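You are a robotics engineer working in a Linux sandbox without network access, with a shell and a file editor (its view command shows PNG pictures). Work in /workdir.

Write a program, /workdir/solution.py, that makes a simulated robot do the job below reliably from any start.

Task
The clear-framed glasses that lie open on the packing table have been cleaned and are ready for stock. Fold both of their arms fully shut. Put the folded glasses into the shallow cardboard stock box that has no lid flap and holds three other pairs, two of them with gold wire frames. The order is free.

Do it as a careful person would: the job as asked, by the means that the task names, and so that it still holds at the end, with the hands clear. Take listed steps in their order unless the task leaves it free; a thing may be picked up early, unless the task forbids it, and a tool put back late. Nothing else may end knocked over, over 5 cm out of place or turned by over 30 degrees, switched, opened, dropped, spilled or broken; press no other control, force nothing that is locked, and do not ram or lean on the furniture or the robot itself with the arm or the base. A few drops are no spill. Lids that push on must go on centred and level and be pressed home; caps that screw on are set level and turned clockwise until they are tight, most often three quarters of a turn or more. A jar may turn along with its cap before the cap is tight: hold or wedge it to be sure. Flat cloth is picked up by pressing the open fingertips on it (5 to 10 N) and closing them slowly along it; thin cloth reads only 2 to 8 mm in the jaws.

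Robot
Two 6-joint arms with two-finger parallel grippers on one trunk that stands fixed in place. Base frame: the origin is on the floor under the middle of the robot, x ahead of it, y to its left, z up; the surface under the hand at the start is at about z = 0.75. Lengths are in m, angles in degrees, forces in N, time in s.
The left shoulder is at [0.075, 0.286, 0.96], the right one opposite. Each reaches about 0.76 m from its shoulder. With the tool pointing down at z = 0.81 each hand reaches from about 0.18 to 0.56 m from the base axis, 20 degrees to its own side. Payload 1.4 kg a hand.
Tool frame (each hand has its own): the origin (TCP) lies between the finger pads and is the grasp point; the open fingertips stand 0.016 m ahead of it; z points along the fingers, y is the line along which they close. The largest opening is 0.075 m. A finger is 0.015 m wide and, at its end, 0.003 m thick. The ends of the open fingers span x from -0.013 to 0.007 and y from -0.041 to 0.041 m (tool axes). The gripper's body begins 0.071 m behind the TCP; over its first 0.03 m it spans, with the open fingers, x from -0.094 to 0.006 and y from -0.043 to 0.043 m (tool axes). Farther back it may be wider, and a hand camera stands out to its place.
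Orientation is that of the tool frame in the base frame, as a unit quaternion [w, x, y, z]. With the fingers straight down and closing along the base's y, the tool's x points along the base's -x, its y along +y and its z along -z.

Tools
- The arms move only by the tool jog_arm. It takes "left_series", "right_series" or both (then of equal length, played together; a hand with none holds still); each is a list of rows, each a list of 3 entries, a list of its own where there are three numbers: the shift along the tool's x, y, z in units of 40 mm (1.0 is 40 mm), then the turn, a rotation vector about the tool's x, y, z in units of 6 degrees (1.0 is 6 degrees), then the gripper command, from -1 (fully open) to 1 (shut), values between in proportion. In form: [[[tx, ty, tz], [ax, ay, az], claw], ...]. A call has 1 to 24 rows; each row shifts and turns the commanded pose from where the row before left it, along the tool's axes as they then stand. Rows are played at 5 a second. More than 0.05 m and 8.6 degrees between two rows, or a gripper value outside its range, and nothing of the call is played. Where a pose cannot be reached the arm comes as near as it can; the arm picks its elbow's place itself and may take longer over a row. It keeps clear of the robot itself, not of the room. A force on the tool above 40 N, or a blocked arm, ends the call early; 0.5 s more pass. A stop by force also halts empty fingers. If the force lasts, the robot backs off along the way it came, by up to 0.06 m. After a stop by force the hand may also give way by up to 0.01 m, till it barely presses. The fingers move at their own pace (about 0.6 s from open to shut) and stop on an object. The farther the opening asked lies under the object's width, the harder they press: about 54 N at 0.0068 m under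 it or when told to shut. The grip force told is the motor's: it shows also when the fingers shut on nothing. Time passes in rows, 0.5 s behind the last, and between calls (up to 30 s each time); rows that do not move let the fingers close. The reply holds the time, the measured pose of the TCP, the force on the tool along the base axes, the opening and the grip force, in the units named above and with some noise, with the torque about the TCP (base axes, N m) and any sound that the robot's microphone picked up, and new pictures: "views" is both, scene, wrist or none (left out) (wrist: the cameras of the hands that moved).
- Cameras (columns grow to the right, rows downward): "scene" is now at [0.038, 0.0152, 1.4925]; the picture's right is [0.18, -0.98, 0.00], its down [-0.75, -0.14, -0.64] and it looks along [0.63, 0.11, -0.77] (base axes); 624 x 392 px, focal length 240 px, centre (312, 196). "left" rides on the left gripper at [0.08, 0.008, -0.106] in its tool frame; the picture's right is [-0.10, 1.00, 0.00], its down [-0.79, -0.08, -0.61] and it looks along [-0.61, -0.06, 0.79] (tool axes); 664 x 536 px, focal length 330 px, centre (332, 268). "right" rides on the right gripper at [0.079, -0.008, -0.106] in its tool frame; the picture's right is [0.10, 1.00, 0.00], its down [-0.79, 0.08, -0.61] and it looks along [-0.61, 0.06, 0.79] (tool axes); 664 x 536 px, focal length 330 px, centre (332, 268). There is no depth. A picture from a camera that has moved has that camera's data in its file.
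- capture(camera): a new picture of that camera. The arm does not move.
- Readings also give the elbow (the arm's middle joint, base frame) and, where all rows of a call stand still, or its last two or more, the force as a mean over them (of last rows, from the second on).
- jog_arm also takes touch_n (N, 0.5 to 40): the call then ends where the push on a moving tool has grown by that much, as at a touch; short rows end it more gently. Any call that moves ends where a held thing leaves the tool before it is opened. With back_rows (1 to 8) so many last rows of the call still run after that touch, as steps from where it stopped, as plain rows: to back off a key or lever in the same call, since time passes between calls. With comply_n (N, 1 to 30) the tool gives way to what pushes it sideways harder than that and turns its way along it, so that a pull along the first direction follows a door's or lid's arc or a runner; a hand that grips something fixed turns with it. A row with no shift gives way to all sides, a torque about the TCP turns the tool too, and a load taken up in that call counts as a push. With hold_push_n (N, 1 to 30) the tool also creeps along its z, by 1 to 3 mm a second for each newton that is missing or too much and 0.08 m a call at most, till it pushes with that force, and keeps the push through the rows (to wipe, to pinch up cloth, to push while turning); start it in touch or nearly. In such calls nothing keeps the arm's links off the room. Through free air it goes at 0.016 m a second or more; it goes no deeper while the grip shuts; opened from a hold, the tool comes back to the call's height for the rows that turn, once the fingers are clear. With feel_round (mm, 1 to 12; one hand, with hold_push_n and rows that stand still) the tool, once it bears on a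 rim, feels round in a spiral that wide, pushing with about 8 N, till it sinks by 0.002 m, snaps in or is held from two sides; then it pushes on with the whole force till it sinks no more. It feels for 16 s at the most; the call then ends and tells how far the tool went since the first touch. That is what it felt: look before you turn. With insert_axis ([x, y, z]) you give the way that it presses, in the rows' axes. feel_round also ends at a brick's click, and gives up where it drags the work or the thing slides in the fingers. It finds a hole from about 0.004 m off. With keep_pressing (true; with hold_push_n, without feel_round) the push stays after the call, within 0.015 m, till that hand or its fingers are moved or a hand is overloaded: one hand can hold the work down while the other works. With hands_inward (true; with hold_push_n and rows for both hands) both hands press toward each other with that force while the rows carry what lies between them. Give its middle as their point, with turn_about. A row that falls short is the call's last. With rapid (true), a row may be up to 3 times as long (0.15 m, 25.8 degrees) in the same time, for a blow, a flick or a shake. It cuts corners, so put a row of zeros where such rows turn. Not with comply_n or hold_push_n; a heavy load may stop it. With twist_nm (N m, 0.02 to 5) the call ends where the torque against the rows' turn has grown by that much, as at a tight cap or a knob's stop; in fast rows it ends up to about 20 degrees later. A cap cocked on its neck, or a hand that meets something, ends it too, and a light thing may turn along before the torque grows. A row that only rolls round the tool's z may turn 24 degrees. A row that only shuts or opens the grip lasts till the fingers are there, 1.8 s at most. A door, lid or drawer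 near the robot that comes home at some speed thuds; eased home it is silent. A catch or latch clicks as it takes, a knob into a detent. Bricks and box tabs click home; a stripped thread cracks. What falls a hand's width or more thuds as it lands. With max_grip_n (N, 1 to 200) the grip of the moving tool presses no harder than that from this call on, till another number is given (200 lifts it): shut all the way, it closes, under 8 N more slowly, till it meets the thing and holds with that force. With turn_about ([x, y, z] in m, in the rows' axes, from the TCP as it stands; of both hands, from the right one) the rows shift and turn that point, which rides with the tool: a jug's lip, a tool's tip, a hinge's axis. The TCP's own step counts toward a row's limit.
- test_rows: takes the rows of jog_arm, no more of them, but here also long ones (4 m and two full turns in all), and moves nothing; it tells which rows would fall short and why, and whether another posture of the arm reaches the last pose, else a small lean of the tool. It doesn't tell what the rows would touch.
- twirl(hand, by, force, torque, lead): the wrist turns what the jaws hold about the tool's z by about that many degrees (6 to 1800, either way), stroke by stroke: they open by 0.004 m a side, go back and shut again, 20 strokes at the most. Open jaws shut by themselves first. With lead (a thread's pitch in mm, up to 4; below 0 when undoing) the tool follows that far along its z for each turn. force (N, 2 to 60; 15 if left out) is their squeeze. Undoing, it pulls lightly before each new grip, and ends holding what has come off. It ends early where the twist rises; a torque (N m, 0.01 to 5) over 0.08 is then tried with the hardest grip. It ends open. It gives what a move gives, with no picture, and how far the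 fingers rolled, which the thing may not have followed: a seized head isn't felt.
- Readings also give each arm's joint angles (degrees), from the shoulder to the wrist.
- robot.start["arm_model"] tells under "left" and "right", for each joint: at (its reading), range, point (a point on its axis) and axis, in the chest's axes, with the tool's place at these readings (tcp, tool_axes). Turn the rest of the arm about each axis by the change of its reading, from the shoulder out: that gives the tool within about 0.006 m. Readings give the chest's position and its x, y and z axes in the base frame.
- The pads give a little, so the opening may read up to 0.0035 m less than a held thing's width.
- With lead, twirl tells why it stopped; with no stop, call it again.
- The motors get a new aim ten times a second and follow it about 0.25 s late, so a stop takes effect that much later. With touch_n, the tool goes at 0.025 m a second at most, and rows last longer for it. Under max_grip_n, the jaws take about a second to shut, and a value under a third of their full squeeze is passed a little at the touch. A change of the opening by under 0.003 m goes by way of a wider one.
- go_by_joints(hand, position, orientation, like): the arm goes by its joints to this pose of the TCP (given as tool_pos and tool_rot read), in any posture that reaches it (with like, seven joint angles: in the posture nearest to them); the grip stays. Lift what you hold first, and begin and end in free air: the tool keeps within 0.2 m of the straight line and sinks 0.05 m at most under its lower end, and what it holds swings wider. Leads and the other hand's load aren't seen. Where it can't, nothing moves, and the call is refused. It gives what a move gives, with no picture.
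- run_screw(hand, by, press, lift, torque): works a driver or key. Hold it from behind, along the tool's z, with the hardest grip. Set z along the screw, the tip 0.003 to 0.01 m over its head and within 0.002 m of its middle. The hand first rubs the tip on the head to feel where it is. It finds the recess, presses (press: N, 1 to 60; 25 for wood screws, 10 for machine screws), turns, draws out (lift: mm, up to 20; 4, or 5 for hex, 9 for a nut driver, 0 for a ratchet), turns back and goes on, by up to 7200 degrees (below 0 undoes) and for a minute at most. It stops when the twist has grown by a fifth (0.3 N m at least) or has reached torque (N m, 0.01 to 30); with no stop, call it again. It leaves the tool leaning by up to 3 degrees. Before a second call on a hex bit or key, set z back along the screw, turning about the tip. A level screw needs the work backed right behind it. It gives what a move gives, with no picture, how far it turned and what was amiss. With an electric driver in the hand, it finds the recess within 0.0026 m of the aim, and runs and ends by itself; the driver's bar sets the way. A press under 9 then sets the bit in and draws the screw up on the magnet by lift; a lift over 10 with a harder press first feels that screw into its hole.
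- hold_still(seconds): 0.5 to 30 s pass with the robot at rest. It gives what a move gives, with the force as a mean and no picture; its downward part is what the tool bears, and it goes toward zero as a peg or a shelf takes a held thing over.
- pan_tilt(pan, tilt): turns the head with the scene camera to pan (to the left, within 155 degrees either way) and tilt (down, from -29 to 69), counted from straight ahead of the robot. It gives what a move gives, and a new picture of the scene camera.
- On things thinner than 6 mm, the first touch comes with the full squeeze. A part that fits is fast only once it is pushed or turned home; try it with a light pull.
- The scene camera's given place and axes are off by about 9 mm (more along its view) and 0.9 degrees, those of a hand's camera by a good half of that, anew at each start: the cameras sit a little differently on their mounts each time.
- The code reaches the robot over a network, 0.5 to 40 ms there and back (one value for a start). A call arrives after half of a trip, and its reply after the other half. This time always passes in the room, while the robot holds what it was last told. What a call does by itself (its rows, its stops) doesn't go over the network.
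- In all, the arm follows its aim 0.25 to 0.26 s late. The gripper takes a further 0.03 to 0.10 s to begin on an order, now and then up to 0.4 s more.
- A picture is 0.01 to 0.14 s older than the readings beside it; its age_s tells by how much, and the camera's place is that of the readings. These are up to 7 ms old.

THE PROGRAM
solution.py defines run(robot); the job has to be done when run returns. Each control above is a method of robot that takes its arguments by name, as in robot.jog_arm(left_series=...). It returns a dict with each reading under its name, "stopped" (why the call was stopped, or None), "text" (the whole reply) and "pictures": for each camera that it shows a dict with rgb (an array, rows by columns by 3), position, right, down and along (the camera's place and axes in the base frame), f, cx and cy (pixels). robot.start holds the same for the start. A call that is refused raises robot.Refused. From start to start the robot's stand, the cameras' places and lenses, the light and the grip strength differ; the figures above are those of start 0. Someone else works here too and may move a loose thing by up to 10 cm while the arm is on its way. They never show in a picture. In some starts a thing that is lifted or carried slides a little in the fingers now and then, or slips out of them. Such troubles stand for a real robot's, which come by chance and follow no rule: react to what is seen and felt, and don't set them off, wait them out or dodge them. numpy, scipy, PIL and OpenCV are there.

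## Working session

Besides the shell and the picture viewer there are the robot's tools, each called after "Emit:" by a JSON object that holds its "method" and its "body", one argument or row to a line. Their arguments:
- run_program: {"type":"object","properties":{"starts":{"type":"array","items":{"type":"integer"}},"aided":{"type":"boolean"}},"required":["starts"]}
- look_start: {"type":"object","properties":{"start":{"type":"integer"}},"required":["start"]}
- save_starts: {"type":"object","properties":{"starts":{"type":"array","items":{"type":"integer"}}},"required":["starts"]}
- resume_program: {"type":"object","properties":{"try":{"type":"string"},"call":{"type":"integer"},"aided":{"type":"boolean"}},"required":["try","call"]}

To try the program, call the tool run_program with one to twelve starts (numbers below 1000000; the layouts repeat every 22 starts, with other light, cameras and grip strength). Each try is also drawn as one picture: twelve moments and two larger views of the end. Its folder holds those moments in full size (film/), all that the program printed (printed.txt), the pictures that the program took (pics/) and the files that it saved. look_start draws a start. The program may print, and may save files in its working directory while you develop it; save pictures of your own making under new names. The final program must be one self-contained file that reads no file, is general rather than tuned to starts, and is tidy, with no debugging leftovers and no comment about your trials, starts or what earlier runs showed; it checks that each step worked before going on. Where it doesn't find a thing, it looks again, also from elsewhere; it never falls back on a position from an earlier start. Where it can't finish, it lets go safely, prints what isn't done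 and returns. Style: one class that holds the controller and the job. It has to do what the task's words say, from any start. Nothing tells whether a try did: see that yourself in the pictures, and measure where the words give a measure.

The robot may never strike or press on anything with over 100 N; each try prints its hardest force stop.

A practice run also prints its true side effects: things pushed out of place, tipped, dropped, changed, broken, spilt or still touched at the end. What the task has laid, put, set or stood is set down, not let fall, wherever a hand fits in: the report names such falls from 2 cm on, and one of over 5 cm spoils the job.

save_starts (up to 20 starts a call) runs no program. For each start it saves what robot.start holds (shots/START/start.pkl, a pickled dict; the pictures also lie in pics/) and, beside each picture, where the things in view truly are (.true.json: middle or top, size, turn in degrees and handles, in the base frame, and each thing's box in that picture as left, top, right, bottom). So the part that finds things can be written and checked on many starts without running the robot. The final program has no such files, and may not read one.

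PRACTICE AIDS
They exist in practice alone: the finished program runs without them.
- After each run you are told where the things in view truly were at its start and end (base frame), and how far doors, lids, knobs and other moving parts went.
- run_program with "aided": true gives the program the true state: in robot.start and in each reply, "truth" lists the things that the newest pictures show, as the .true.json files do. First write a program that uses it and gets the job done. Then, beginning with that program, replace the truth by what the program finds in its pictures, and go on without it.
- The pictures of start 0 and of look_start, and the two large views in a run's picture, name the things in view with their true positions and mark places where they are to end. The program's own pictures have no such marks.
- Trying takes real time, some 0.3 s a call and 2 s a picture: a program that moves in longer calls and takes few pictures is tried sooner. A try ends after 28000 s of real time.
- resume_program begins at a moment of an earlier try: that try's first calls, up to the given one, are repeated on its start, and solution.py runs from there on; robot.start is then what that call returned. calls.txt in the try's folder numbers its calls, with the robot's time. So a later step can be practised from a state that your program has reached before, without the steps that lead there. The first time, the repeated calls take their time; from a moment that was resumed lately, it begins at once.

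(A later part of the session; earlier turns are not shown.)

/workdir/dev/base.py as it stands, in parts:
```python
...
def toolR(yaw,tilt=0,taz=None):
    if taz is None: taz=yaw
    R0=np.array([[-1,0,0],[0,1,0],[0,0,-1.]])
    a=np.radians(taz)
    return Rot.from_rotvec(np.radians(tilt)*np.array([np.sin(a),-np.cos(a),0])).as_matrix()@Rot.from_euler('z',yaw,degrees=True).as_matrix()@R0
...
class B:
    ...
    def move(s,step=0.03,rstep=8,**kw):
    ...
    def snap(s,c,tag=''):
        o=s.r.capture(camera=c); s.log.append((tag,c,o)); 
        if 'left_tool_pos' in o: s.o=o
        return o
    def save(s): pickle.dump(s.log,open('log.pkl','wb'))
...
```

View /workdir/tmp/a.png

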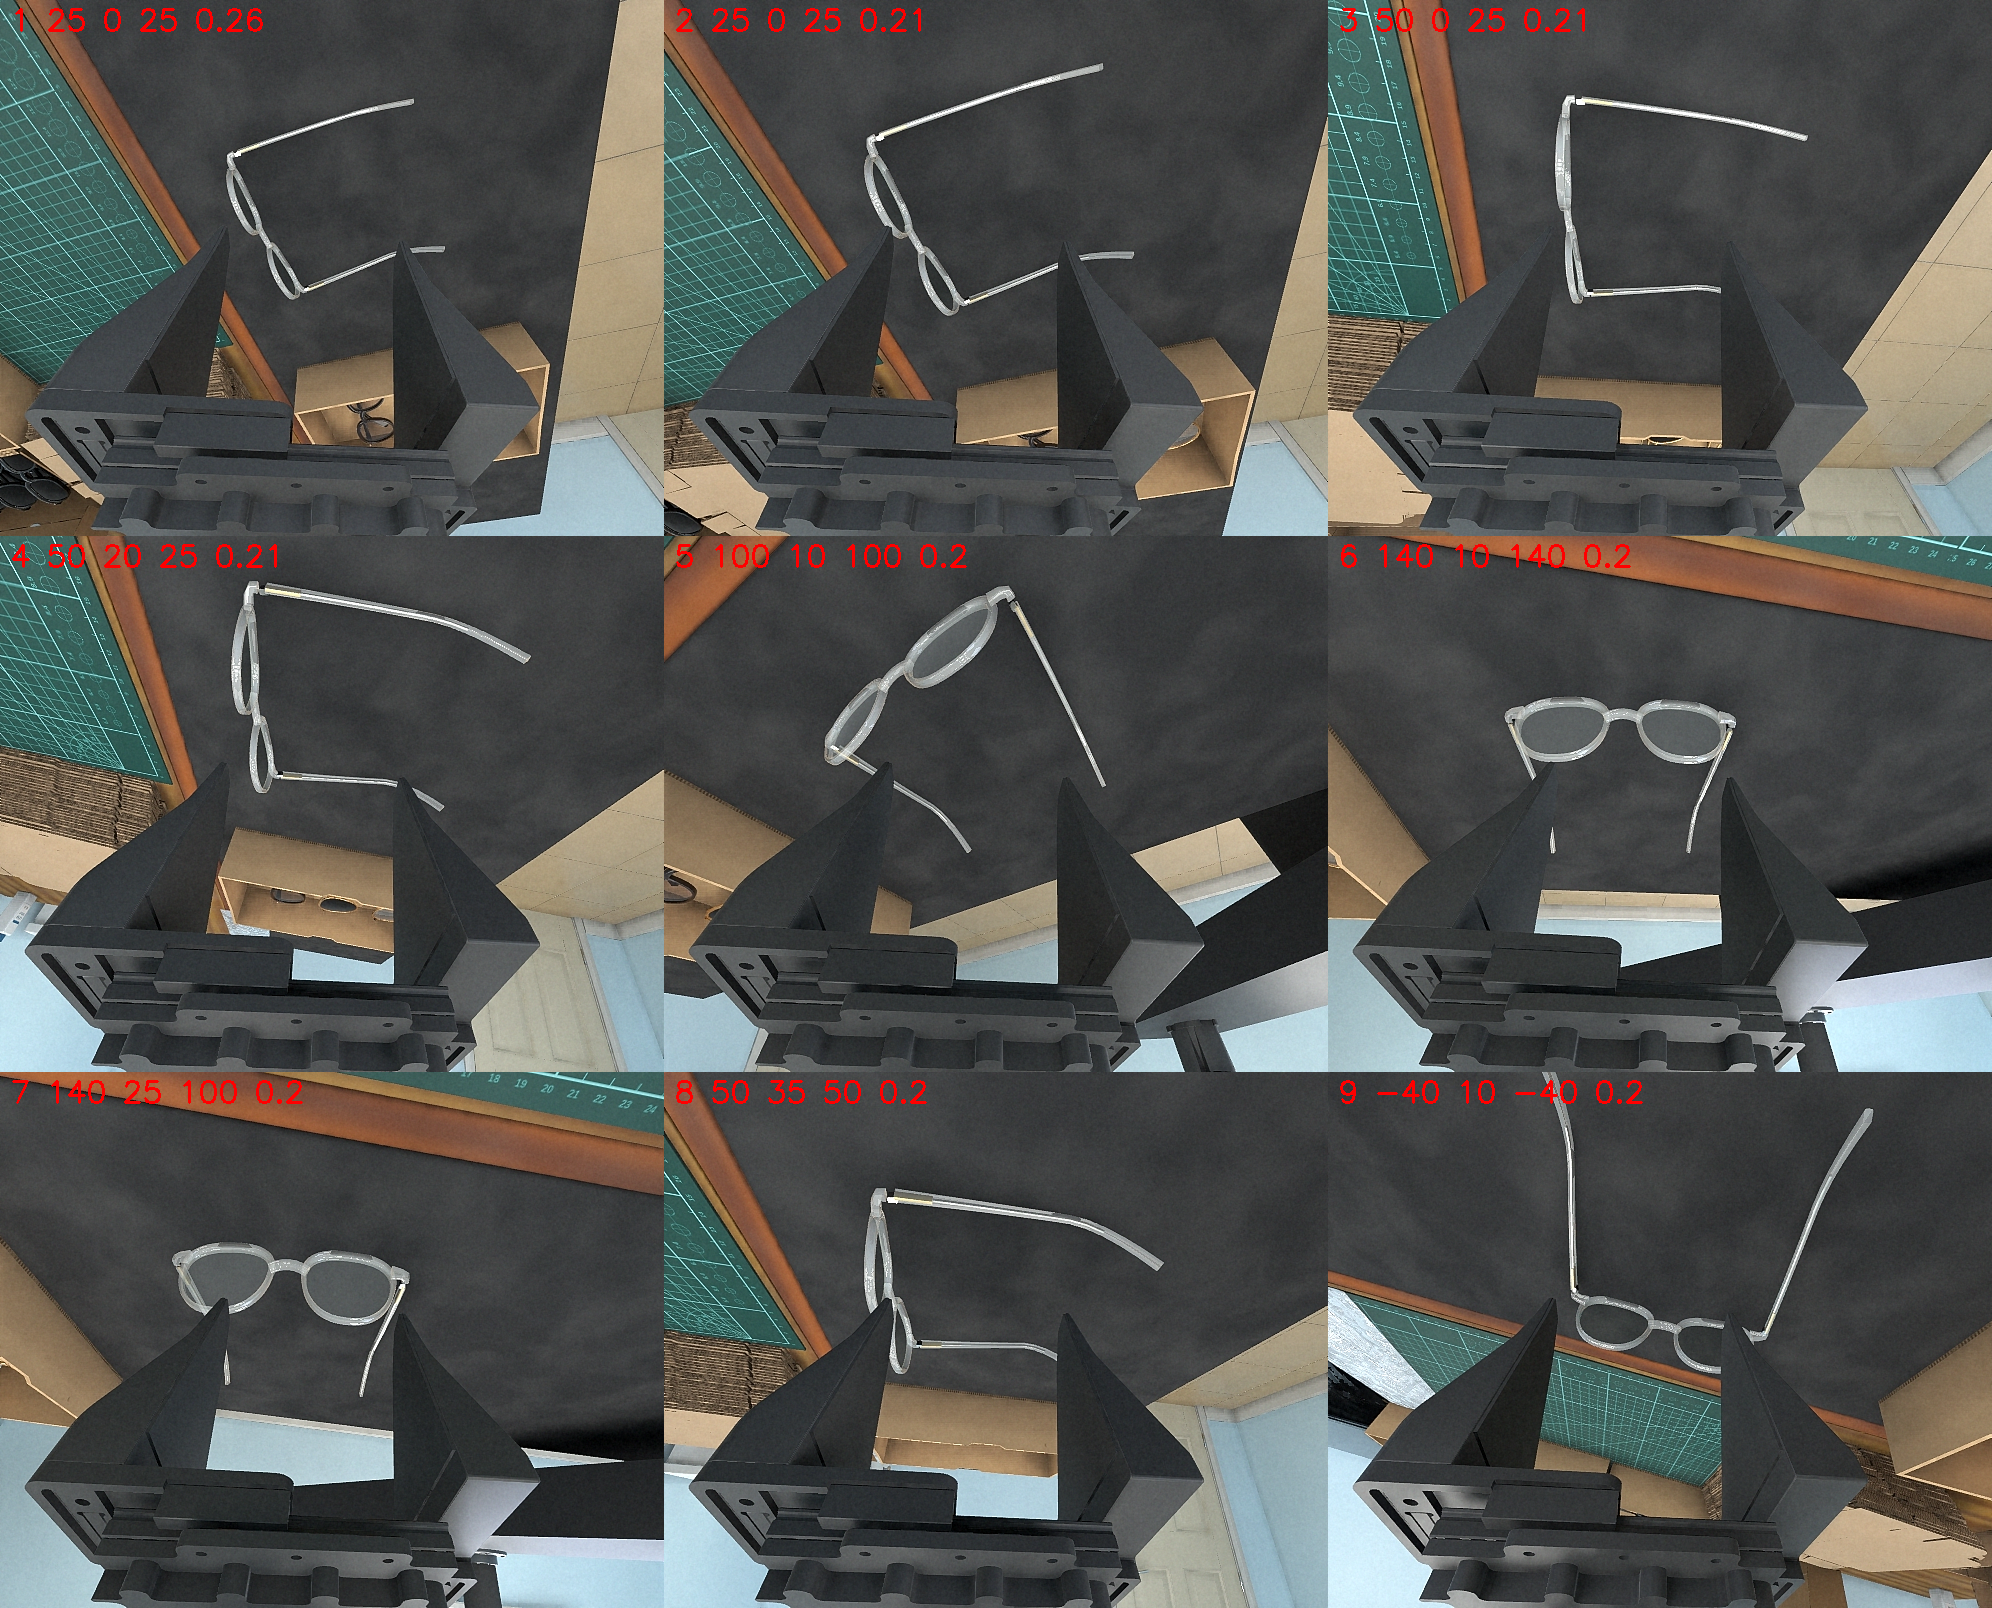

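View /workdir/tmp/b.png

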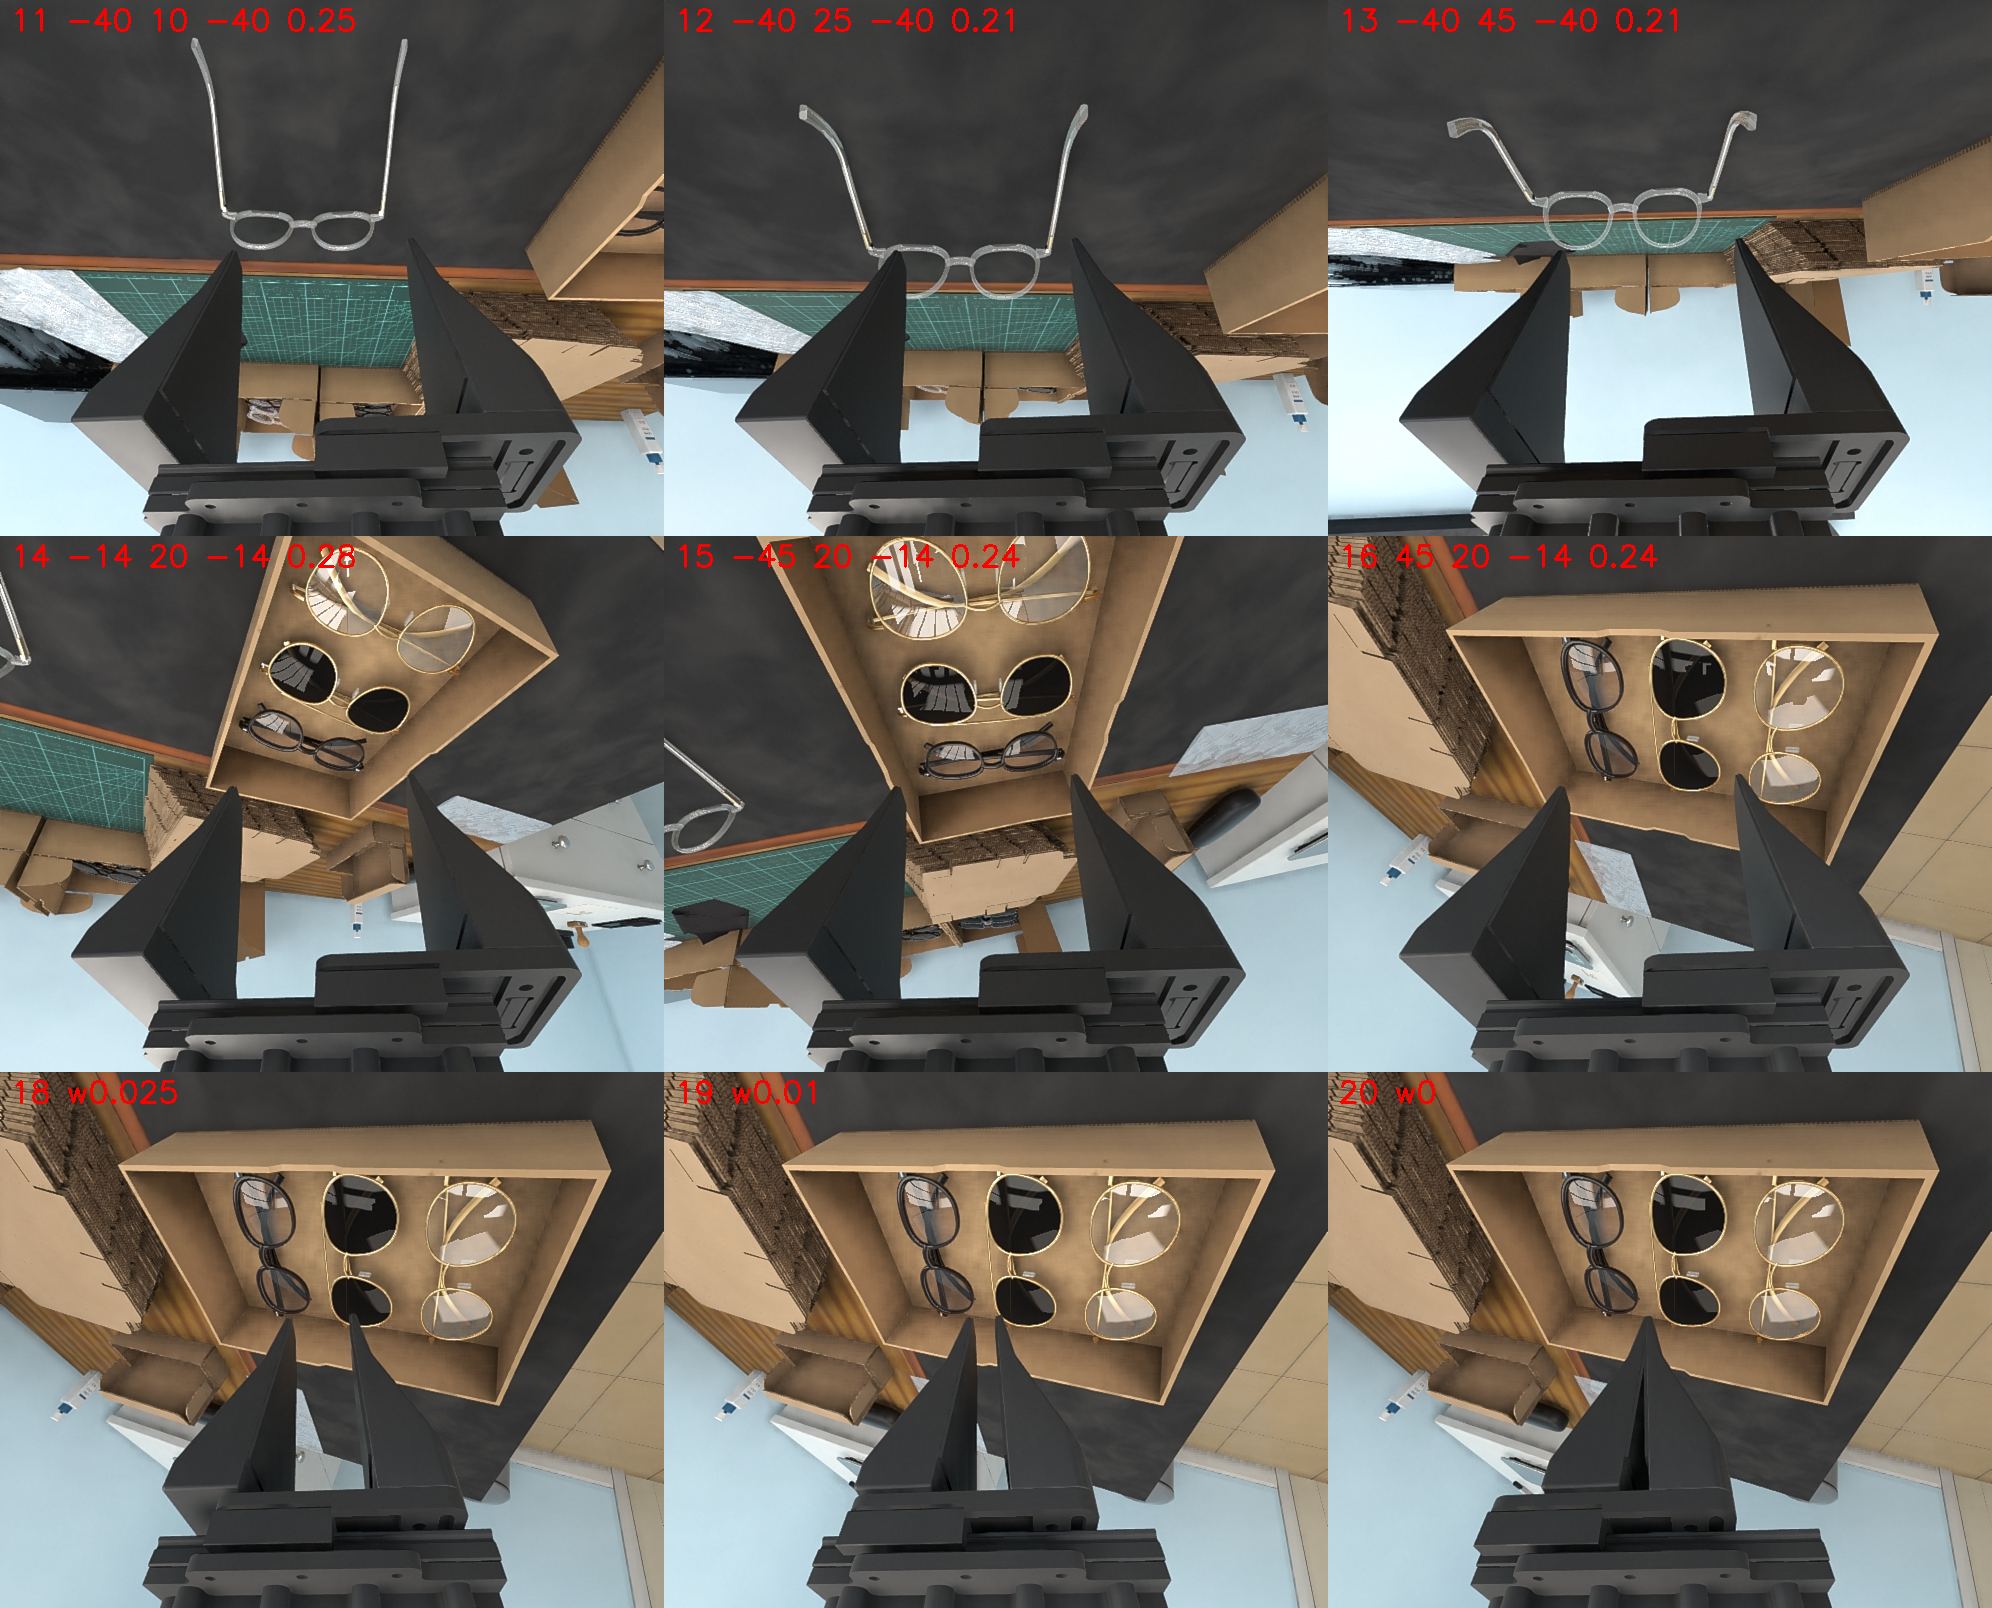

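```bash
cd /workdir
python3 -c "
import pickle,cv2,numpy as np
L=pickle.load(open('runs/004_start2/log.pkl','rb'))
def cr(i,x,y,w,h,k=3):
    im=L[i][2]['pictures'][L[i][1]]['rgb'][y:y+h,x:x+w,::-1]
    return cv2.resize(im,None,fx=k,fy=k,interpolation=cv2.INTER_CUBIC)
cv2.imwrite('tmp/a.png',np.vstack([np.hstack([cr(7,160,150,260,130),cr(8,190,100,320,130)]),np.hstack([cr(5,150,40,260,200),cr(4,220,35,320,200)])]))
"
```

```text
(no output)
```

View /workdir/tmp/a.png

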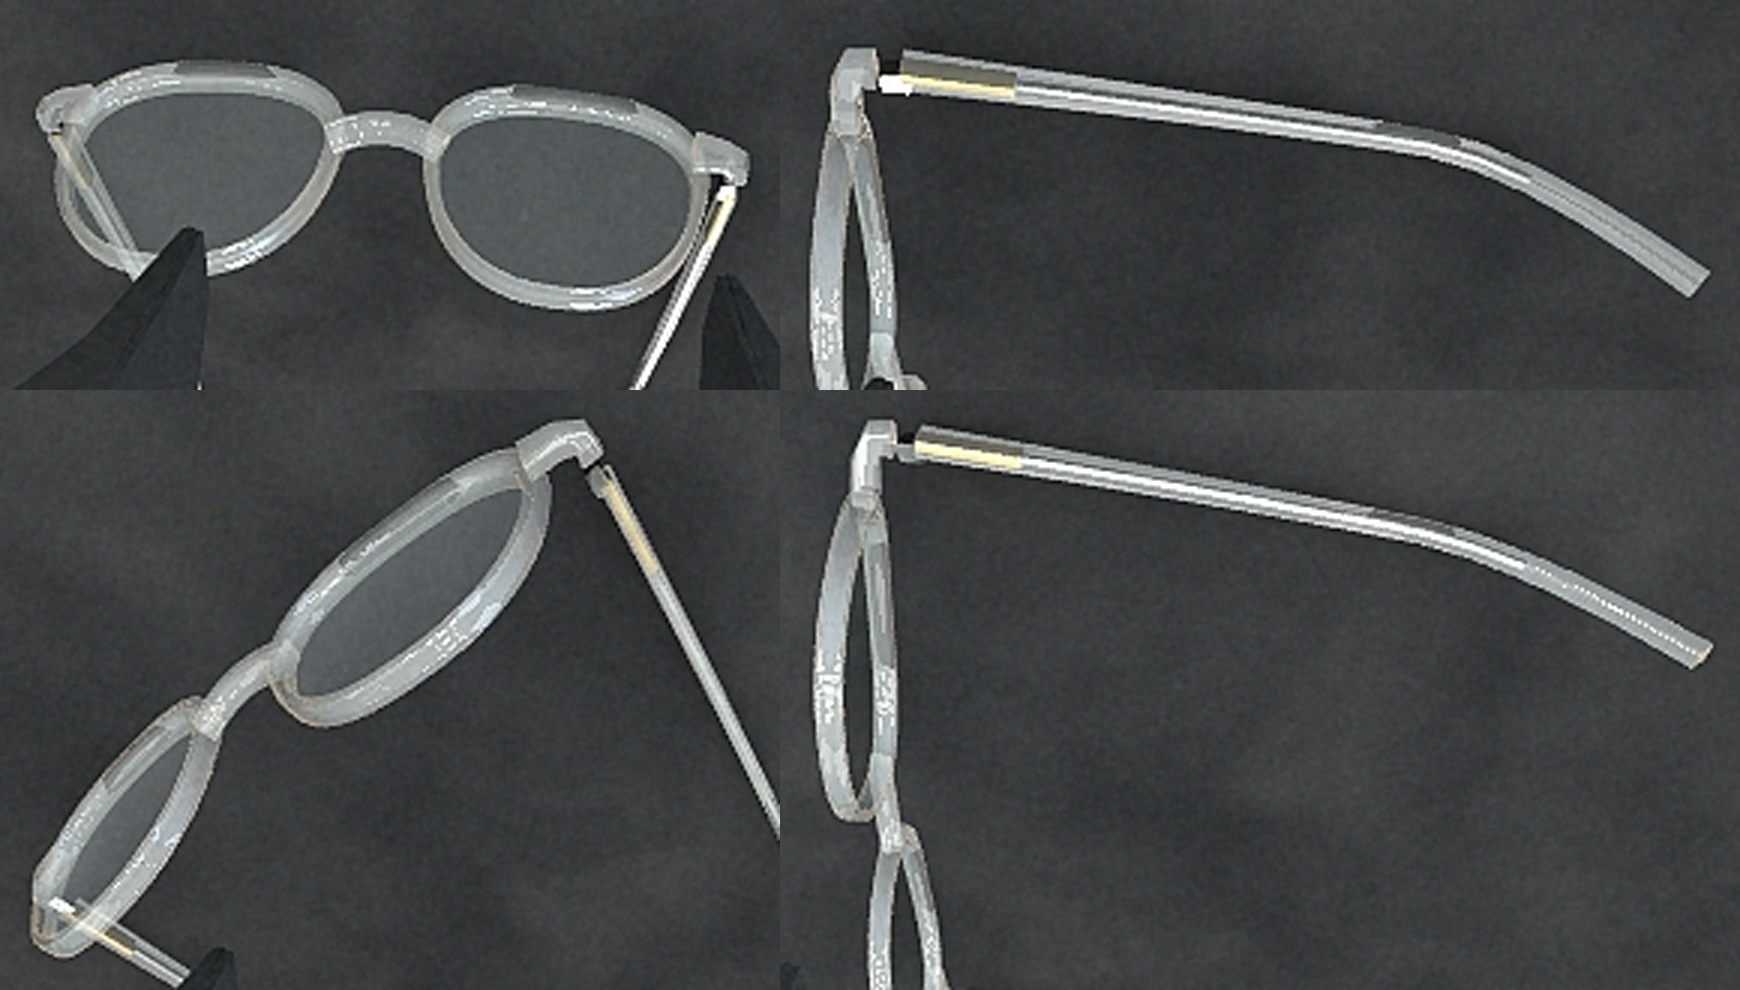

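```bash
cd /workdir; cat > dev/fitmodel.py <<'EOF'
import pickle,cv2,numpy as np
from scipy.spatial.transform import Rotation as Rot
from scipy.optimize import least_squares
from scipy.ndimage import map_coordinates
np.set_printoptions(precision=2,suppress=True,linewidth=170)
L=pickle.load(open('runs/004_start2/log.pkl','rb'))
# keypoints: hL,hR,bridge,tipL,tipR
KP={1:[(237,154),(304,290),(265,239),(413,101),(445,249)],2:[(213,138),(300,301),(250,242),(438,66),(470,255)],
3:[(249,101),(260,294),(242,221),(479,138),None],4:[(262,56),(277,238),(256,180),(528,123),(442,271)],
5:[(349,66),(170,211),(229,136),(440,248),(305,315)],6:[(404,192),(184,186),(295,179),(360,316),(224,316)],
7:[(402,212),(178,192),(287,193),(361,323),(227,312)],8:[(221,125),(251,272),None,(497,194),None],9:[(247,220),(438,261),(336,254),None,(543,38)]}
V=list(KP)
# glasses frame: X from left hinge to right hinge, Y back, Z hinge axis
O=np.array([0.565-.0707,-0.157+.0707,0.7585]); X=np.array([.088,.102,0.0005]);X/=np.linalg.norm(X)
Z=np.array([-.08,.064,.995]);Z-=X*(Z@X);Z/=np.linalg.norm(Z);RG=np.c_[X,np.cross(Z,X),Z]
H=67.3
th=np.linspace(0,2*np.pi,32,endpoint=False)
def shape(m):
    r=m[2]+m[3]*np.cos(2*th)+m[4]*np.sin(2*th)+m[5]*np.cos(3*th)+m[6]*np.sin(3*th)+m[7]*np.cos(4*th)+m[8]*np.sin(4*th)
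    x=m[0]+r*np.cos(th);z=m[1]+r*np.sin(th);y=m[9]+m[10]*(x/60)**2+m[11]*(z-14)/20
    rim=np.c_[x,y,z]
    bx=np.linspace(-6,6,5);br=np.c_[bx,m[12]+0*bx,m[13]+m[14]*(bx/6)**2]
    ty=np.linspace(8,m[15]-3,30)
    def tp(ty):
        s=np.log1p(np.exp((ty-m[16])/4))*4
        return np.c_[m[17]+m[18]*ty/100+m[19]*(s/40)+m[23]*(s/40)**2,ty,m[20]*ty/100+m[21]*s/40+m[22]*(s/40)**2]
    T=tp(np.r_[ty,m[15]]); out=[]
    for sg,a in((-1,4.0),(1,0.5)):
        P=T@Rot.from_euler('z',a,degrees=True).as_matrix().T+[H,0,0]; out.append(P*[sg,1,1])
    return [rim*[-1,1,1],rim,br,out[0][:-1],out[1][:-1]],np.array([[-H,0,0],[H,0,0],[0,m[12],m[13]],out[0][-1],out[1][-1]]),T
m0=np.array([34,14,23.5,2.5,0,0,0,0,0,-10,4,0,-11,4,1.5,138,95,0,0,0,0,20,0,0.])
def proj(P,i,c):
    p=L[i][2]['pictures'][L[i][1]]
    Rc=Rot.from_rotvec(np.radians(c[:3])).as_matrix()@np.c_[p['right'],p['down'],p['along']]
    Q=(P*1e-3@RG.T+O-p['position']-c[3:]*1e-3)@Rc
    return Q[:,:2]/Q[:,2:]*p['f']+[p['cx']-.5,p['cy']-.5],Q[:,2]
def feat(i):
    g=L[i][2]['pictures'][L[i][1]]['rgb'].min(2).astype('f4');g=cv2.GaussianBlur(g,(0,0),.7)
    return np.clip((g-85)/35,0,1)
F={i:feat(i) for i in V}
def kres(x):
    m=x[:24];_,K,_=shape(m);r=[]
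    for j,i in enumerate(V):
        u,_=proj(K,i,x[24+6*j:30+6*j])
        for k in range(5):
            if KP[i][k]: r+=list((u[k]-KP[i][k])/2)
    C=x[24:].reshape(-1,6)
    return np.r_[r,(m-m0)/10,(C/[5,5,5,15,15,15]).ravel(),(C-C.mean(0)).ravel()/np.tile([2,2,2,6,6,6],len(V))]
x=least_squares(kres,np.r_[m0,np.zeros(6*len(V))]).x
for rad in [10,8,6,4,3,3]:
    M=[]
    cs=shape(x[:24])[0]
    for j,i in enumerate(V):
        us=[proj(c,i,x[24+6*j:30+6*j]) for c in cs]
        t=np.vstack([np.gradient(u,axis=0) for u,_ in us]);u=np.vstack([u for u,_ in us]);z=np.concatenate([z for _,z in us])
        n=np.c_[-t[:,1],t[:,0]];n/=np.linalg.norm(n,axis=1)[:,None]
        s=np.arange(-24,24.1,.5);q=u[:,None]+n[:,None]*s[None,:,None]
        pr=map_coordinates(F[i],[q[...,1],q[...,0]],order=1)>.5
        tg=[];ok=[];wd=[]
        for k in range(len(u)):
            e=np.diff(np.r_[0,pr[k],0].astype(int));a=np.where(e>0)[0];b=np.where(e<0)[0]-1
            c=(s[a]+s[b])/2;w=(s[b]-s[a])*z[k]/330*1e3
            g=(w>2)&(w<7.5)&(abs(c)<rad)
            if g.any(): kk=np.where(g)[0][np.argmin(abs(c[g]))];tg.append(c[kk]);ok.append(1);wd.append(w[kk])
            else: tg.append(0);ok.append(0)
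        M.append((u+n*np.array(tg)[:,None],n,np.array(ok)))
    def res(x):
        P=np.vstack(shape(x[:24])[0]);r=[kres(x)]
        for j,i in enumerate(V):
            u,_=proj(P,i,x[24+6*j:30+6*j]);r.append(((u-M[j][0])*M[j][1]).sum(1)*M[j][2])
        return np.concatenate(r)
    o=least_squares(res,x,loss='soft_l1');x=o.x;print(rad,o.cost,[int(m[2].sum()) for m in M])
print(x[:24]);print(x[24:].reshape(-1,6))
cs,K,T=shape(x[:24]);print(cs[1][::2].round(1).tolist());print(cs[2]);print(T[::3].round(1).tolist(),T[-1])
print('world z',(np.vstack(cs)*1e-3@RG.T+O)[:,2].min(),(T*1e-3@RG.T+O)[::3,2]*1e3)
ims=[]
for j,i in enumerate(V):
    p=L[i][2]['pictures'][L[i][1]];c=x[24+6*j:30+6*j]
    im=p['rgb'][:,:,::-1].copy()
    for u in proj(np.vstack(cs),i,c)[0]: cv2.circle(im,tuple(np.round(u*8).astype(int)),8,(0,0,255),-1,cv2.LINE_AA,3)
    ims.append(im[30:330,140:560])
    Rc=np.c_[p['right'],p['down'],p['along']];d=Rc@[0,0,133.]
    print(i,'TCP err mm',c[3:]+Rot.from_rotvec(np.radians(c[:3])).apply(d)-d)
cv2.imwrite('tmp/a.png',np.vstack([np.hstack(ims[i*3:i*3+3]) for i in range(3)]))
EOF
python3 dev/fitmodel.py
```

```text
10 258.6266006563514 [114, 115, 96, 109, 106, 103, 99, 101, 111]
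8 177.00756507902437 [114, 116, 92, 106, 108, 106, 99, 97, 112]
6 175.1893247955031 [113, 114, 92, 105, 108, 107, 100, 97, 113]
4 165.17947668481435 [113, 114, 89, 106, 109, 107, 99, 97, 113]
3 163.92233458043148 [113, 114, 90, 107, 108, 107, 97, 97, 113]
3 158.2174646221008 [113, 114, 90, 108, 107, 107, 98, 96, 112]
[ 34.58  13.36  23.96   1.72  -0.01   0.    -1.44  -0.66   0.16  -9.51   3.54   0.78 -10.68   3.56   0.87 128.89  81.44   1.03  -1.51  -1.27  -3.1    3.73  14.97   0.48]
[[ -2.53   2.83  -2.45  -9.28   4.68   2.85]
 [ -2.62   2.83  -2.31  -8.73   3.76   3.24]
 [ -1.62   3.69  -2.4   -7.64  -7.48   1.7 ]
 [ -1.49   0.76  -1.78  -0.3    3.26   5.27]
 [ -3.3    2.97  -2.37 -11.19 -11.54   0.77]
 [ -2.55   3.08  -2.63  -4.83 -18.34  -3.  ]
 [ -2.45   3.3   -2.41  -6.78 -18.13  -5.53]
 [ -2.96   3.41  -1.61 -12.3   -4.4   -3.97]
 [ -2.77   2.65  -2.66   7.78   4.84  -6.  ]]
[[59.6, -6.0, 13.4], [56.8, -6.0, 22.5], [51.3, -6.3, 30.0], [43.4, -6.8, 34.7], [34.6, -7.5, 36.4], [25.6, -8.0, 35.0], [17.9, -8.6, 30.1], [12.7, -9.0, 22.4], [9.6, -9.4, 13.4], [10.0, -9.8, 3.2], [16.5, -10.0, -4.8], [26.1, -9.7, -7.0], [34.6, -9.1, -6.8], [43.1, -8.5, -7.3], [52.7, -7.5, -4.8], [58.9, -6.5, 3.3]]
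[[ -6.   -10.68   4.43]
 [ -3.   -10.68   3.78]
 [  0.   -10.68   3.56]
 [  3.   -10.68   3.78]
 [  6.   -10.68   4.43]]
[[0.9, 8.0, -0.2], [0.7, 20.2, -0.6], [0.5, 32.4, -1.0], [0.4, 44.6, -1.4], [0.2, 56.8, -1.8], [-0.0, 69.0, -2.1], [-0.3, 81.2, -2.2], [-0.7, 93.4, -0.4], [-1.2, 105.6, 4.4], [-1.5, 117.8, 12.1], [-1.8, 128.9, 21.5]] [ -1.75 128.89  21.5 ]
world z 0.7476580197260428 [757.44 755.81 754.19 752.56 750.94 749.33 747.99 748.55 752.09 758.46 766.69]
1 TCP err mm [-12.96  -3.    -2.23]
2 TCP err mm [-12.51  -3.93  -1.9 ]
3 TCP err mm [-11.88 -12.39  -2.98]
4 TCP err mm [ 1.1  -1.09  2.23]
5 TCP err mm [-12.1  -15.81  -3.3 ]
6 TCP err mm [ -6.98 -18.58  -1.21]
7 TCP err mm [ -8.43 -18.29  -4.07]
8 TCP err mm [-13.45  -9.68 -13.03]
9 TCP err mm [ 0.62 -2.6  -5.94]
```

View /workdir/tmp/a.png

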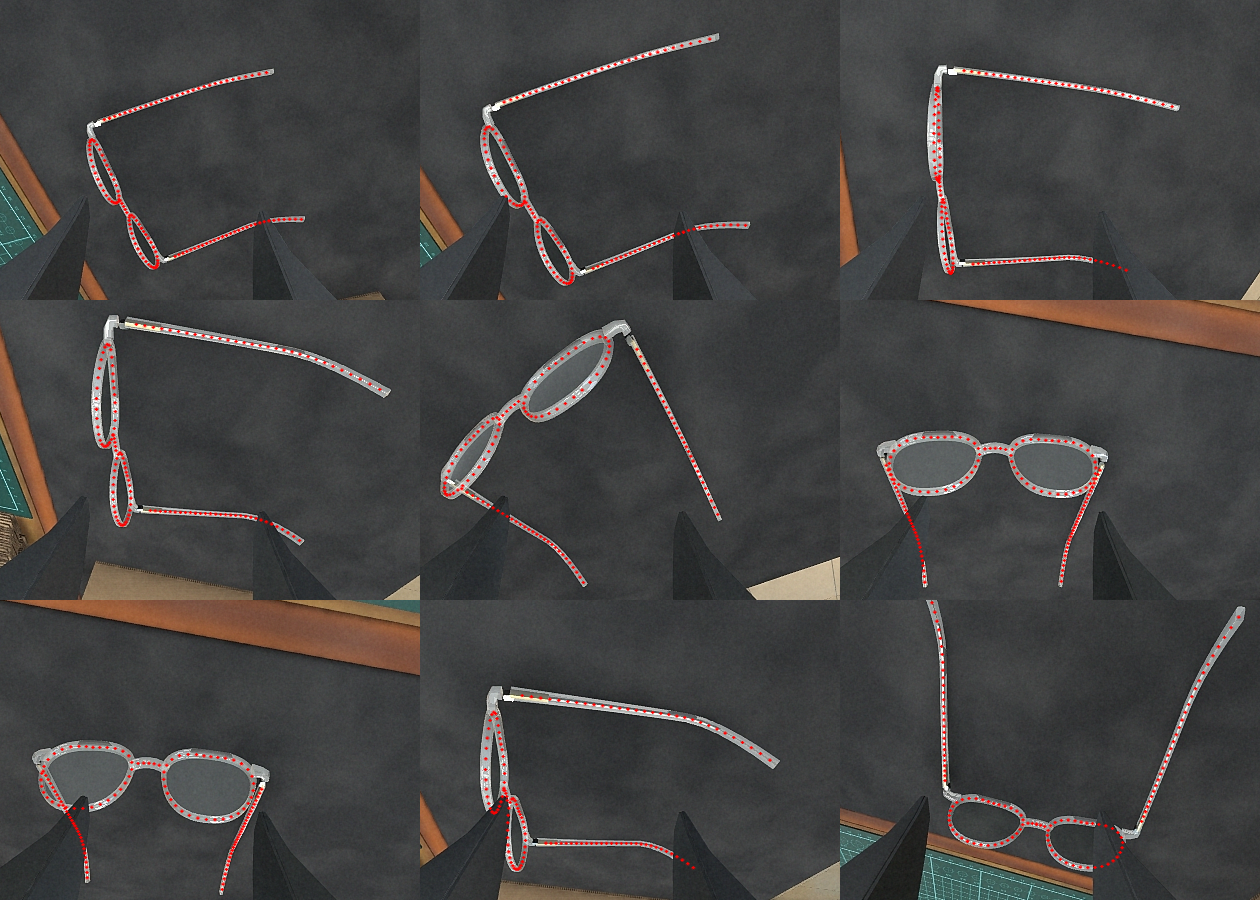

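```bash
cd /workdir; sed -i 's|return np.r_\[r,(m-m0)/10,|return np.r_[r,m[[11,20,18]]*20,(m-m0)/10,|' dev/fitmodel.py; python3 dev/fitmodel.py | tail -29 | head -20
cat > dev/e2.py <<'EOF'
def run(robot):
    b=B(robot)
    b.move(left=(np.array([.36,.40,1.12]),toolR(15,75)),right=(np.array([.36,-.40,1.12]),toolR(-15,75)))
    print(b.o['left_joint angles'],b.o['right_joint angles'])
    o=robot.pan_tilt(pan=0,tilt=54); b.log.append(('scene','scene',o))
    b.snap('left'); b.snap('right')
    b.save()
EOF
cat dev/base.py dev/e2.py > solution.py
```

```text
3 171.3447383509838 [113, 114, 91, 106, 109, 105, 99, 96, 112]
3 172.69803052759013 [113, 114, 91, 106, 107, 105, 100, 96, 112]
[ 34.55  12.68  23.99   1.66   0.03  -0.03  -1.42  -0.69   0.17  -9.89   3.51   0.01 -10.73   2.73   0.97 128.2   71.1    0.47  -0.07  -2.35  -0.    -3.01  14.68   0.65]
[[ -0.97   4.41  -2.21  -2.33  -2.57   5.38]
 [ -1.03   4.43  -2.08  -2.97  -2.31   5.69]
 [ -0.23   5.32  -2.19  -1.83 -12.63   2.6 ]
 [ -0.05   2.25  -1.64   4.24  -1.17   6.56]
 [ -1.94   4.65  -2.22  -6.02 -15.75  -1.08]
 [ -1.21   4.73  -2.52  -0.02 -22.34  -7.95]
 [ -1.1    4.96  -2.33  -2.51 -21.78 -10.76]
 [ -1.42   5.01  -1.46  -8.64  -7.89  -3.11]
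 [ -1.33   4.4   -2.58  12.39   0.85   0.22]]
[[59.5, -6.4, 12.7], [56.8, -6.7, 21.9], [51.3, -7.3, 29.5], [43.4, -8.0, 34.1], [34.5, -8.7, 35.7], [25.6, -9.2, 34.4], [17.8, -9.6, 29.4], [12.7, -9.7, 21.7], [9.6, -9.8, 12.7], [9.9, -9.8, 2.5], [16.4, -9.6, -5.5], [26.1, -9.2, -7.7], [34.5, -8.7, -7.5], [43.1, -8.1, -8.1], [52.7, -7.2, -5.5], [58.8, -6.5, 2.6]]
[[ -6.   -10.73   3.7 ]
 [ -3.   -10.73   2.98]
 [  0.   -10.73   2.73]
 [  3.   -10.73   2.98]
 [  6.   -10.73   3.7 ]]
[[0.5, 8.0, -0.0], [0.5, 20.1, -0.0], [0.4, 32.2, -0.0], [0.4, 44.4, -0.0], [0.4, 56.5, -0.0], [0.3, 68.6, -0.1], [-0.1, 80.7, 0.2], [-0.7, 92.9, 2.7], [-1.1, 105.0, 8.0], [-1.4, 117.1, 16.0], [-1.6, 128.2, 25.6]] [ -1.63 128.2   25.61]
world z 0.7501898547106606 [757.68 756.44 755.2  753.96 752.71 751.37 750.4  751.69 755.69 762.38 770.85]
```

Emit:
{"method": "run_program", "body": {
  "starts": [0,1,3],
  "aided": true
}}

```text
start 0: the program ran to its end; ended at 4 s after 4 calls; force stops 0; side effects: none; picture: runs/005_start0/film.png
truly, at the start (base frame, m): right temple arm middle [0.559, -0.068, 0.758], turned to 0.5 degrees (shut 88.0, open 0.0); left temple arm middle [0.477, -0.164, 0.757], turned to 4.0 degrees (shut 85.0, open 0.0); clear glasses middle [0.568, -0.16, 0.773], turned -129.0 degrees; left stock box top [0.694, 0.086, 0.753], turned -135.0 degrees; gold wire glasses middle [0.636, 0.144, 0.766], turned -133.0 degrees
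truly, at the end (base frame, m): right temple arm middle [0.559, -0.068, 0.758], turned to 0.5 degrees (shut 88.0, open 0.0); clear glasses middle [0.568, -0.16, 0.773], turned -129.0 degrees; left stock box top [0.694, 0.086, 0.753], turned -135.0 degrees; clear plastic bag middle [0.458, -0.55, 0.758], its own corners [[0.398, -0.456, 0.759], [0.348, -0.533, 0.762], [0.523, -0.647, 0.753], [0.573, -0.57, 0.759]], 100% lying open; clear plastic bag middle [0.477, -0.529, 0.753], its own corners [[0.426, -0.429, 0.755], [0.369, -0.5, 0.751], [0.532, -0.633, 0.751], [0.589, -0.561, 0.755]], 100% lying open; clear plastic bag middle [0.461, -0.551, 0.755], its own corners [[0.386, -0.468, 0.754], [0.351, -0.551, 0.764], [0.54, -0.637, 0.753], [0.578, -0.553, 0.759]], 100% lying open; clear plastic bag middle [0.483, -0.578, 0.761], its own corners [[0.4, -0.505, 0.761], [0.373, -0.592, 0.765], [0.571, -0.655, 0.761], [0.599, -0.567, 0.762]], 100% lying open
truly, parts that move: right temple arm turns from 88 (shut) to 0 (open) degrees: 0.5 at the start, 0.5 to 0.5 on the way, 0.5 at the end; left temple arm turns from 85 (shut) to 0 (open) degrees: 4 at the start, 4 to 4 on the way, 4 at the end
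t3.1 left cmd [0.36 0.4  1.12] err mm [0.3 2.  3.7] deg [-0.1  0.2  0.2] F [2.1, -0.8, 4.3] w 0.075
t3.1 right cmd [ 0.36 -0.4   1.12] err mm [0.5 2.2 0. ] deg [ 0.   0.4 -0.1] F [3.0, 0.0, 3.1] w 0.075
[-21.9, -39.1, 0.0, 128.1, 16.3, 83.5, -1.8] [-20.5, -39.5, 0.0, 128.9, 16.1, 84.8, -1.5]

start 1: the program ran to its end; ended at 4 s after 4 calls; force stops 0; side effects: none; picture: runs/005_start1/film.png
truly, at the start (base frame, m): right temple arm middle [0.559, 0.003, 0.758], turned to 0.5 degrees (shut 88.0, open 0.0); left temple arm middle [0.477, -0.093, 0.757], turned to 4.0 degrees (shut 85.0, open 0.0); clear glasses middle [0.568, -0.089, 0.773], turned -130.0 degrees; left stock box top [0.694, 0.156, 0.753], turned -135.0 degrees; clear plastic bag middle [0.477, -0.458, 0.753], its own corners [[0.426, -0.358, 0.755], [0.368, -0.429, 0.751], [0.531, -0.562, 0.751], [0.589, -0.491, 0.755]], 100% lying open
truly, at the end (base frame, m): right temple arm middle [0.559, 0.003, 0.758], turned to 0.5 degrees (shut 88.0, open 0.0); left temple arm middle [0.477, -0.093, 0.757], turned to 4.0 degrees (shut 85.0, open 0.0); clear glasses middle [0.568, -0.089, 0.773], turned -130.0 degrees; left stock box top [0.694, 0.156, 0.753], turned -135.0 degrees; clear plastic bag middle [0.458, -0.479, 0.758], its own corners [[0.398, -0.385, 0.759], [0.348, -0.462, 0.762], [0.523, -0.576, 0.753], [0.573, -0.5, 0.759]], 100% lying open; clear plastic bag middle [0.461, -0.48, 0.755], its own corners [[0.386, -0.397, 0.754], [0.351, -0.481, 0.764], [0.54, -0.566, 0.753], [0.578, -0.482, 0.759]], 100% lying open; clear plastic bag middle [0.477, -0.458, 0.753], its own corners [[0.426, -0.358, 0.755], [0.368, -0.429, 0.751], [0.531, -0.562, 0.751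], [0.589, -0.491, 0.755]], 100% lying open; clear plastic bag middle [0.483, -0.508, 0.761], its own corners [[0.399, -0.434, 0.761], [0.372, -0.521, 0.765], [0.571, -0.584, 0.761], [0.599, -0.497, 0.762]], 100% lying open; black mailer pile middle [0.364, -0.569, 0.758], turned -142.0 degrees; black mailer bag middle [0.323, -0.61, 0.77], its own corners [[0.292, -0.441, 0.77], [0.174, -0.525, 0.771], [0.359, -0.786, 0.77], [0.477, -0.702, 0.771]], 100% lying open; black mailer bag middle [0.321, -0.607, 0.767], its own corners [[0.282, -0.44, 0.767], [0.168, -0.529, 0.767], [0.365, -0.781, 0.767], [0.479, -0.692, 0.768]], 100% lying open; black lens cloth middle [0.62, -0.411, 0.754], its own corners [[0.607, -0.321, 0.752], [0.628, -0.398, 0.753], [0.624, -0.494, 0.769], [0.628, -0.417, 0.753]], 73% lying open
truly, parts that move: right temple arm turns from 88 (shut) to 0 (open) degrees: 0.5 at the start, 0.5 to 0.5 on the way, 0.5 at the end; left temple arm turns from 85 (shut) to 0 (open) degrees: 4 at the start, 4 to 4 on the way, 4 at the end
t3.0 left cmd [0.36 0.4  1.12] err mm [ 0.5 -1.3  1.4] deg [-0.1  0.1  0.4] F [-0.2, -1.5, 1.5] w 0.0749
t3.0 right cmd [ 0.36 -0.4   1.12] err mm [-0.1  1.3 -0.1] deg [-0.   0.1 -0.1] F [1.8, -1.4, 2.8] w 0.0749
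[-20.7, -39.5, 0.0, 128.9, 15.8, 84.8, -1.2] [-21.0, -39.7, 0.0, 129.2, 15.7, 84.3, -1.6]

start 3: the program ran to its end; ended at 4 s after 4 calls; force stops 0; side effects: none; picture: runs/005_start3/film.png
truly, at the start (base frame, m): right temple arm middle [0.524, -0.032, 0.758], turned to 0.5 degrees (shut 88.0, open 0.0); left temple arm middle [0.442, -0.129, 0.757], turned to 4.0 degrees (shut 85.0, open 0.0); clear glasses middle [0.533, -0.124, 0.773], turned -129.0 degrees; left stock box top [0.658, 0.121, 0.753], turned -135.0 degrees; gold wire glasses middle [0.601, 0.179, 0.766], turned -133.0 degrees; left temple arm middle [0.605, 0.169, 0.755], turned to 85.0 degrees (shut 85.0, open 0.0); clear plastic bag middle [0.441, -0.494, 0.753], its own corners [[0.391, -0.394, 0.755], [0.333, -0.465, 0.751], [0.496, -0.597, 0.751], [0.554, -0.526, 0.755]], 100% lying open; right temple arm middle [0.612, 0.176, 0.761], turned to 87.6 degrees (shut 88.0, open 0.0); clear plastic bag middle [0.423, -0.514, 0.758], its own corners [[0.362, -0.42, 0.759], [0.313, -0.497, 0.762], [0.488, -0.612, 0.753], [0.538, -0.535, 0.759]], 100% lying open; clear plastic bag middle [0.426, -0.515, 0.755], its own corners [[0.351, -0.432, 0.754], [0.315, -0.516, 0.764], [0.505, -0.601, 0.753], [0.543, -0.518, 0.759]], 100% lying open
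truly, at the end (base frame, m): right temple arm middle [0.524, -0.032, 0.758], turned to 0.5 degrees (shut 88.0, open 0.0); left temple arm middle [0.442, -0.129, 0.757], turned to 4.0 degrees (shut 85.0, open 0.0); clear glasses middle [0.533, -0.124, 0.773], turned -129.0 degrees; left stock box top [0.658, 0.121, 0.753], turned -135.0 degrees; clear plastic bag middle [0.423, -0.514, 0.758], its own corners [[0.362, -0.42, 0.759], [0.313, -0.497, 0.762], [0.488, -0.612, 0.753], [0.538, -0.535, 0.759]], 100% lying open; clear plastic bag middle [0.441, -0.494, 0.753], its own corners [[0.391, -0.394, 0.755], [0.333, -0.465, 0.751], [0.496, -0.597, 0.751], [0.554, -0.526, 0.755]], 100% lying open; clear plastic bag middle [0.426, -0.515, 0.755], its own corners [[0.351, -0.432, 0.754], [0.315, -0.516, 0.764], [0.505, -0.601, 0.753], [0.543, -0.518, 0.759]], 100% lying open; clear plastic bag middle [0.448, -0.543, 0.761], its own corners [[0.364, -0.469, 0.761], [0.337, -0.557, 0.765], [0.536, -0.619, 0.761], [0.564, -0.532, 0.762]], 100% lying open; black lens cloth middle [0.585, -0.446, 0.754], its own corners [[0.572, -0.356, 0.752], [0.592, -0.434, 0.753], [0.589, -0.529, 0.769], [0.593, -0.453, 0.753]], 73% lying open; black mailer pile middle [0.329, -0.604, 0.758], turned -142.0 degrees; black mailer bag middle [0.288, -0.646, 0.77], its own corners [[0.257, -0.476, 0.77], [0.139, -0.56, 0.771], [0.324, -0.821, 0.77], [0.442, -0.737, 0.771]], 100% lying open; black mailer bag middle [0.286, -0.643, 0.767], its own corners [[0.246, -0.475, 0.767], [0.132, -0.564, 0.767], [0.33, -0.816, 0.767], [0.444, -0.727, 0.768]], 100% lying open
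truly, parts that move: right temple arm turns from 88 (shut) to 0 (open) degrees: 0.5 at the start, 0.5 to 0.5 on the way, 0.5 at the end; left temple arm turns from 85 (shut) to 0 (open) degrees: 4 at the start, 4 to 4 on the way, 4 at the end; left temple arm turns from 85 (shut) to 0 (open) degrees: 85 at the start, 85 to 85 on the way, 85 at the end; right temple arm turns from 88 (shut) to 0 (open) degrees: 87.6 at the start, 87.6 to 87.6 on the way, 87.6 at the end; right temple arm turns from 88 (shut) to 0 (open) degrees: 0.5 at the start, 0.5 to 0.5 on the way, 0.5 at the end; left temple arm turns from 85 (shut) to 0 (open) degrees: 4 at the start, 4 to 4 on the way, 4 at the end
t3.0 left cmd [0.36 0.4  1.12] err mm [0.6 1.6 0. ] deg [-0.3  0.  -0. ] F [2.0, -0.9, 3.1] w 0.075
t3.0 right cmd [ 0.36 -0.4   1.12] err mm [0.8 1.3 0.1] deg [ 0.2  0.3 -0.3] F [0.6, 1.2, 1.9] w 0.075
[-22.1, -39.3, 0.0, 129.0, 15.5, 83.0, -1.6] [-20.7, -39.4, 0.0, 128.8, 16.0, 84.7, -1.4]
```

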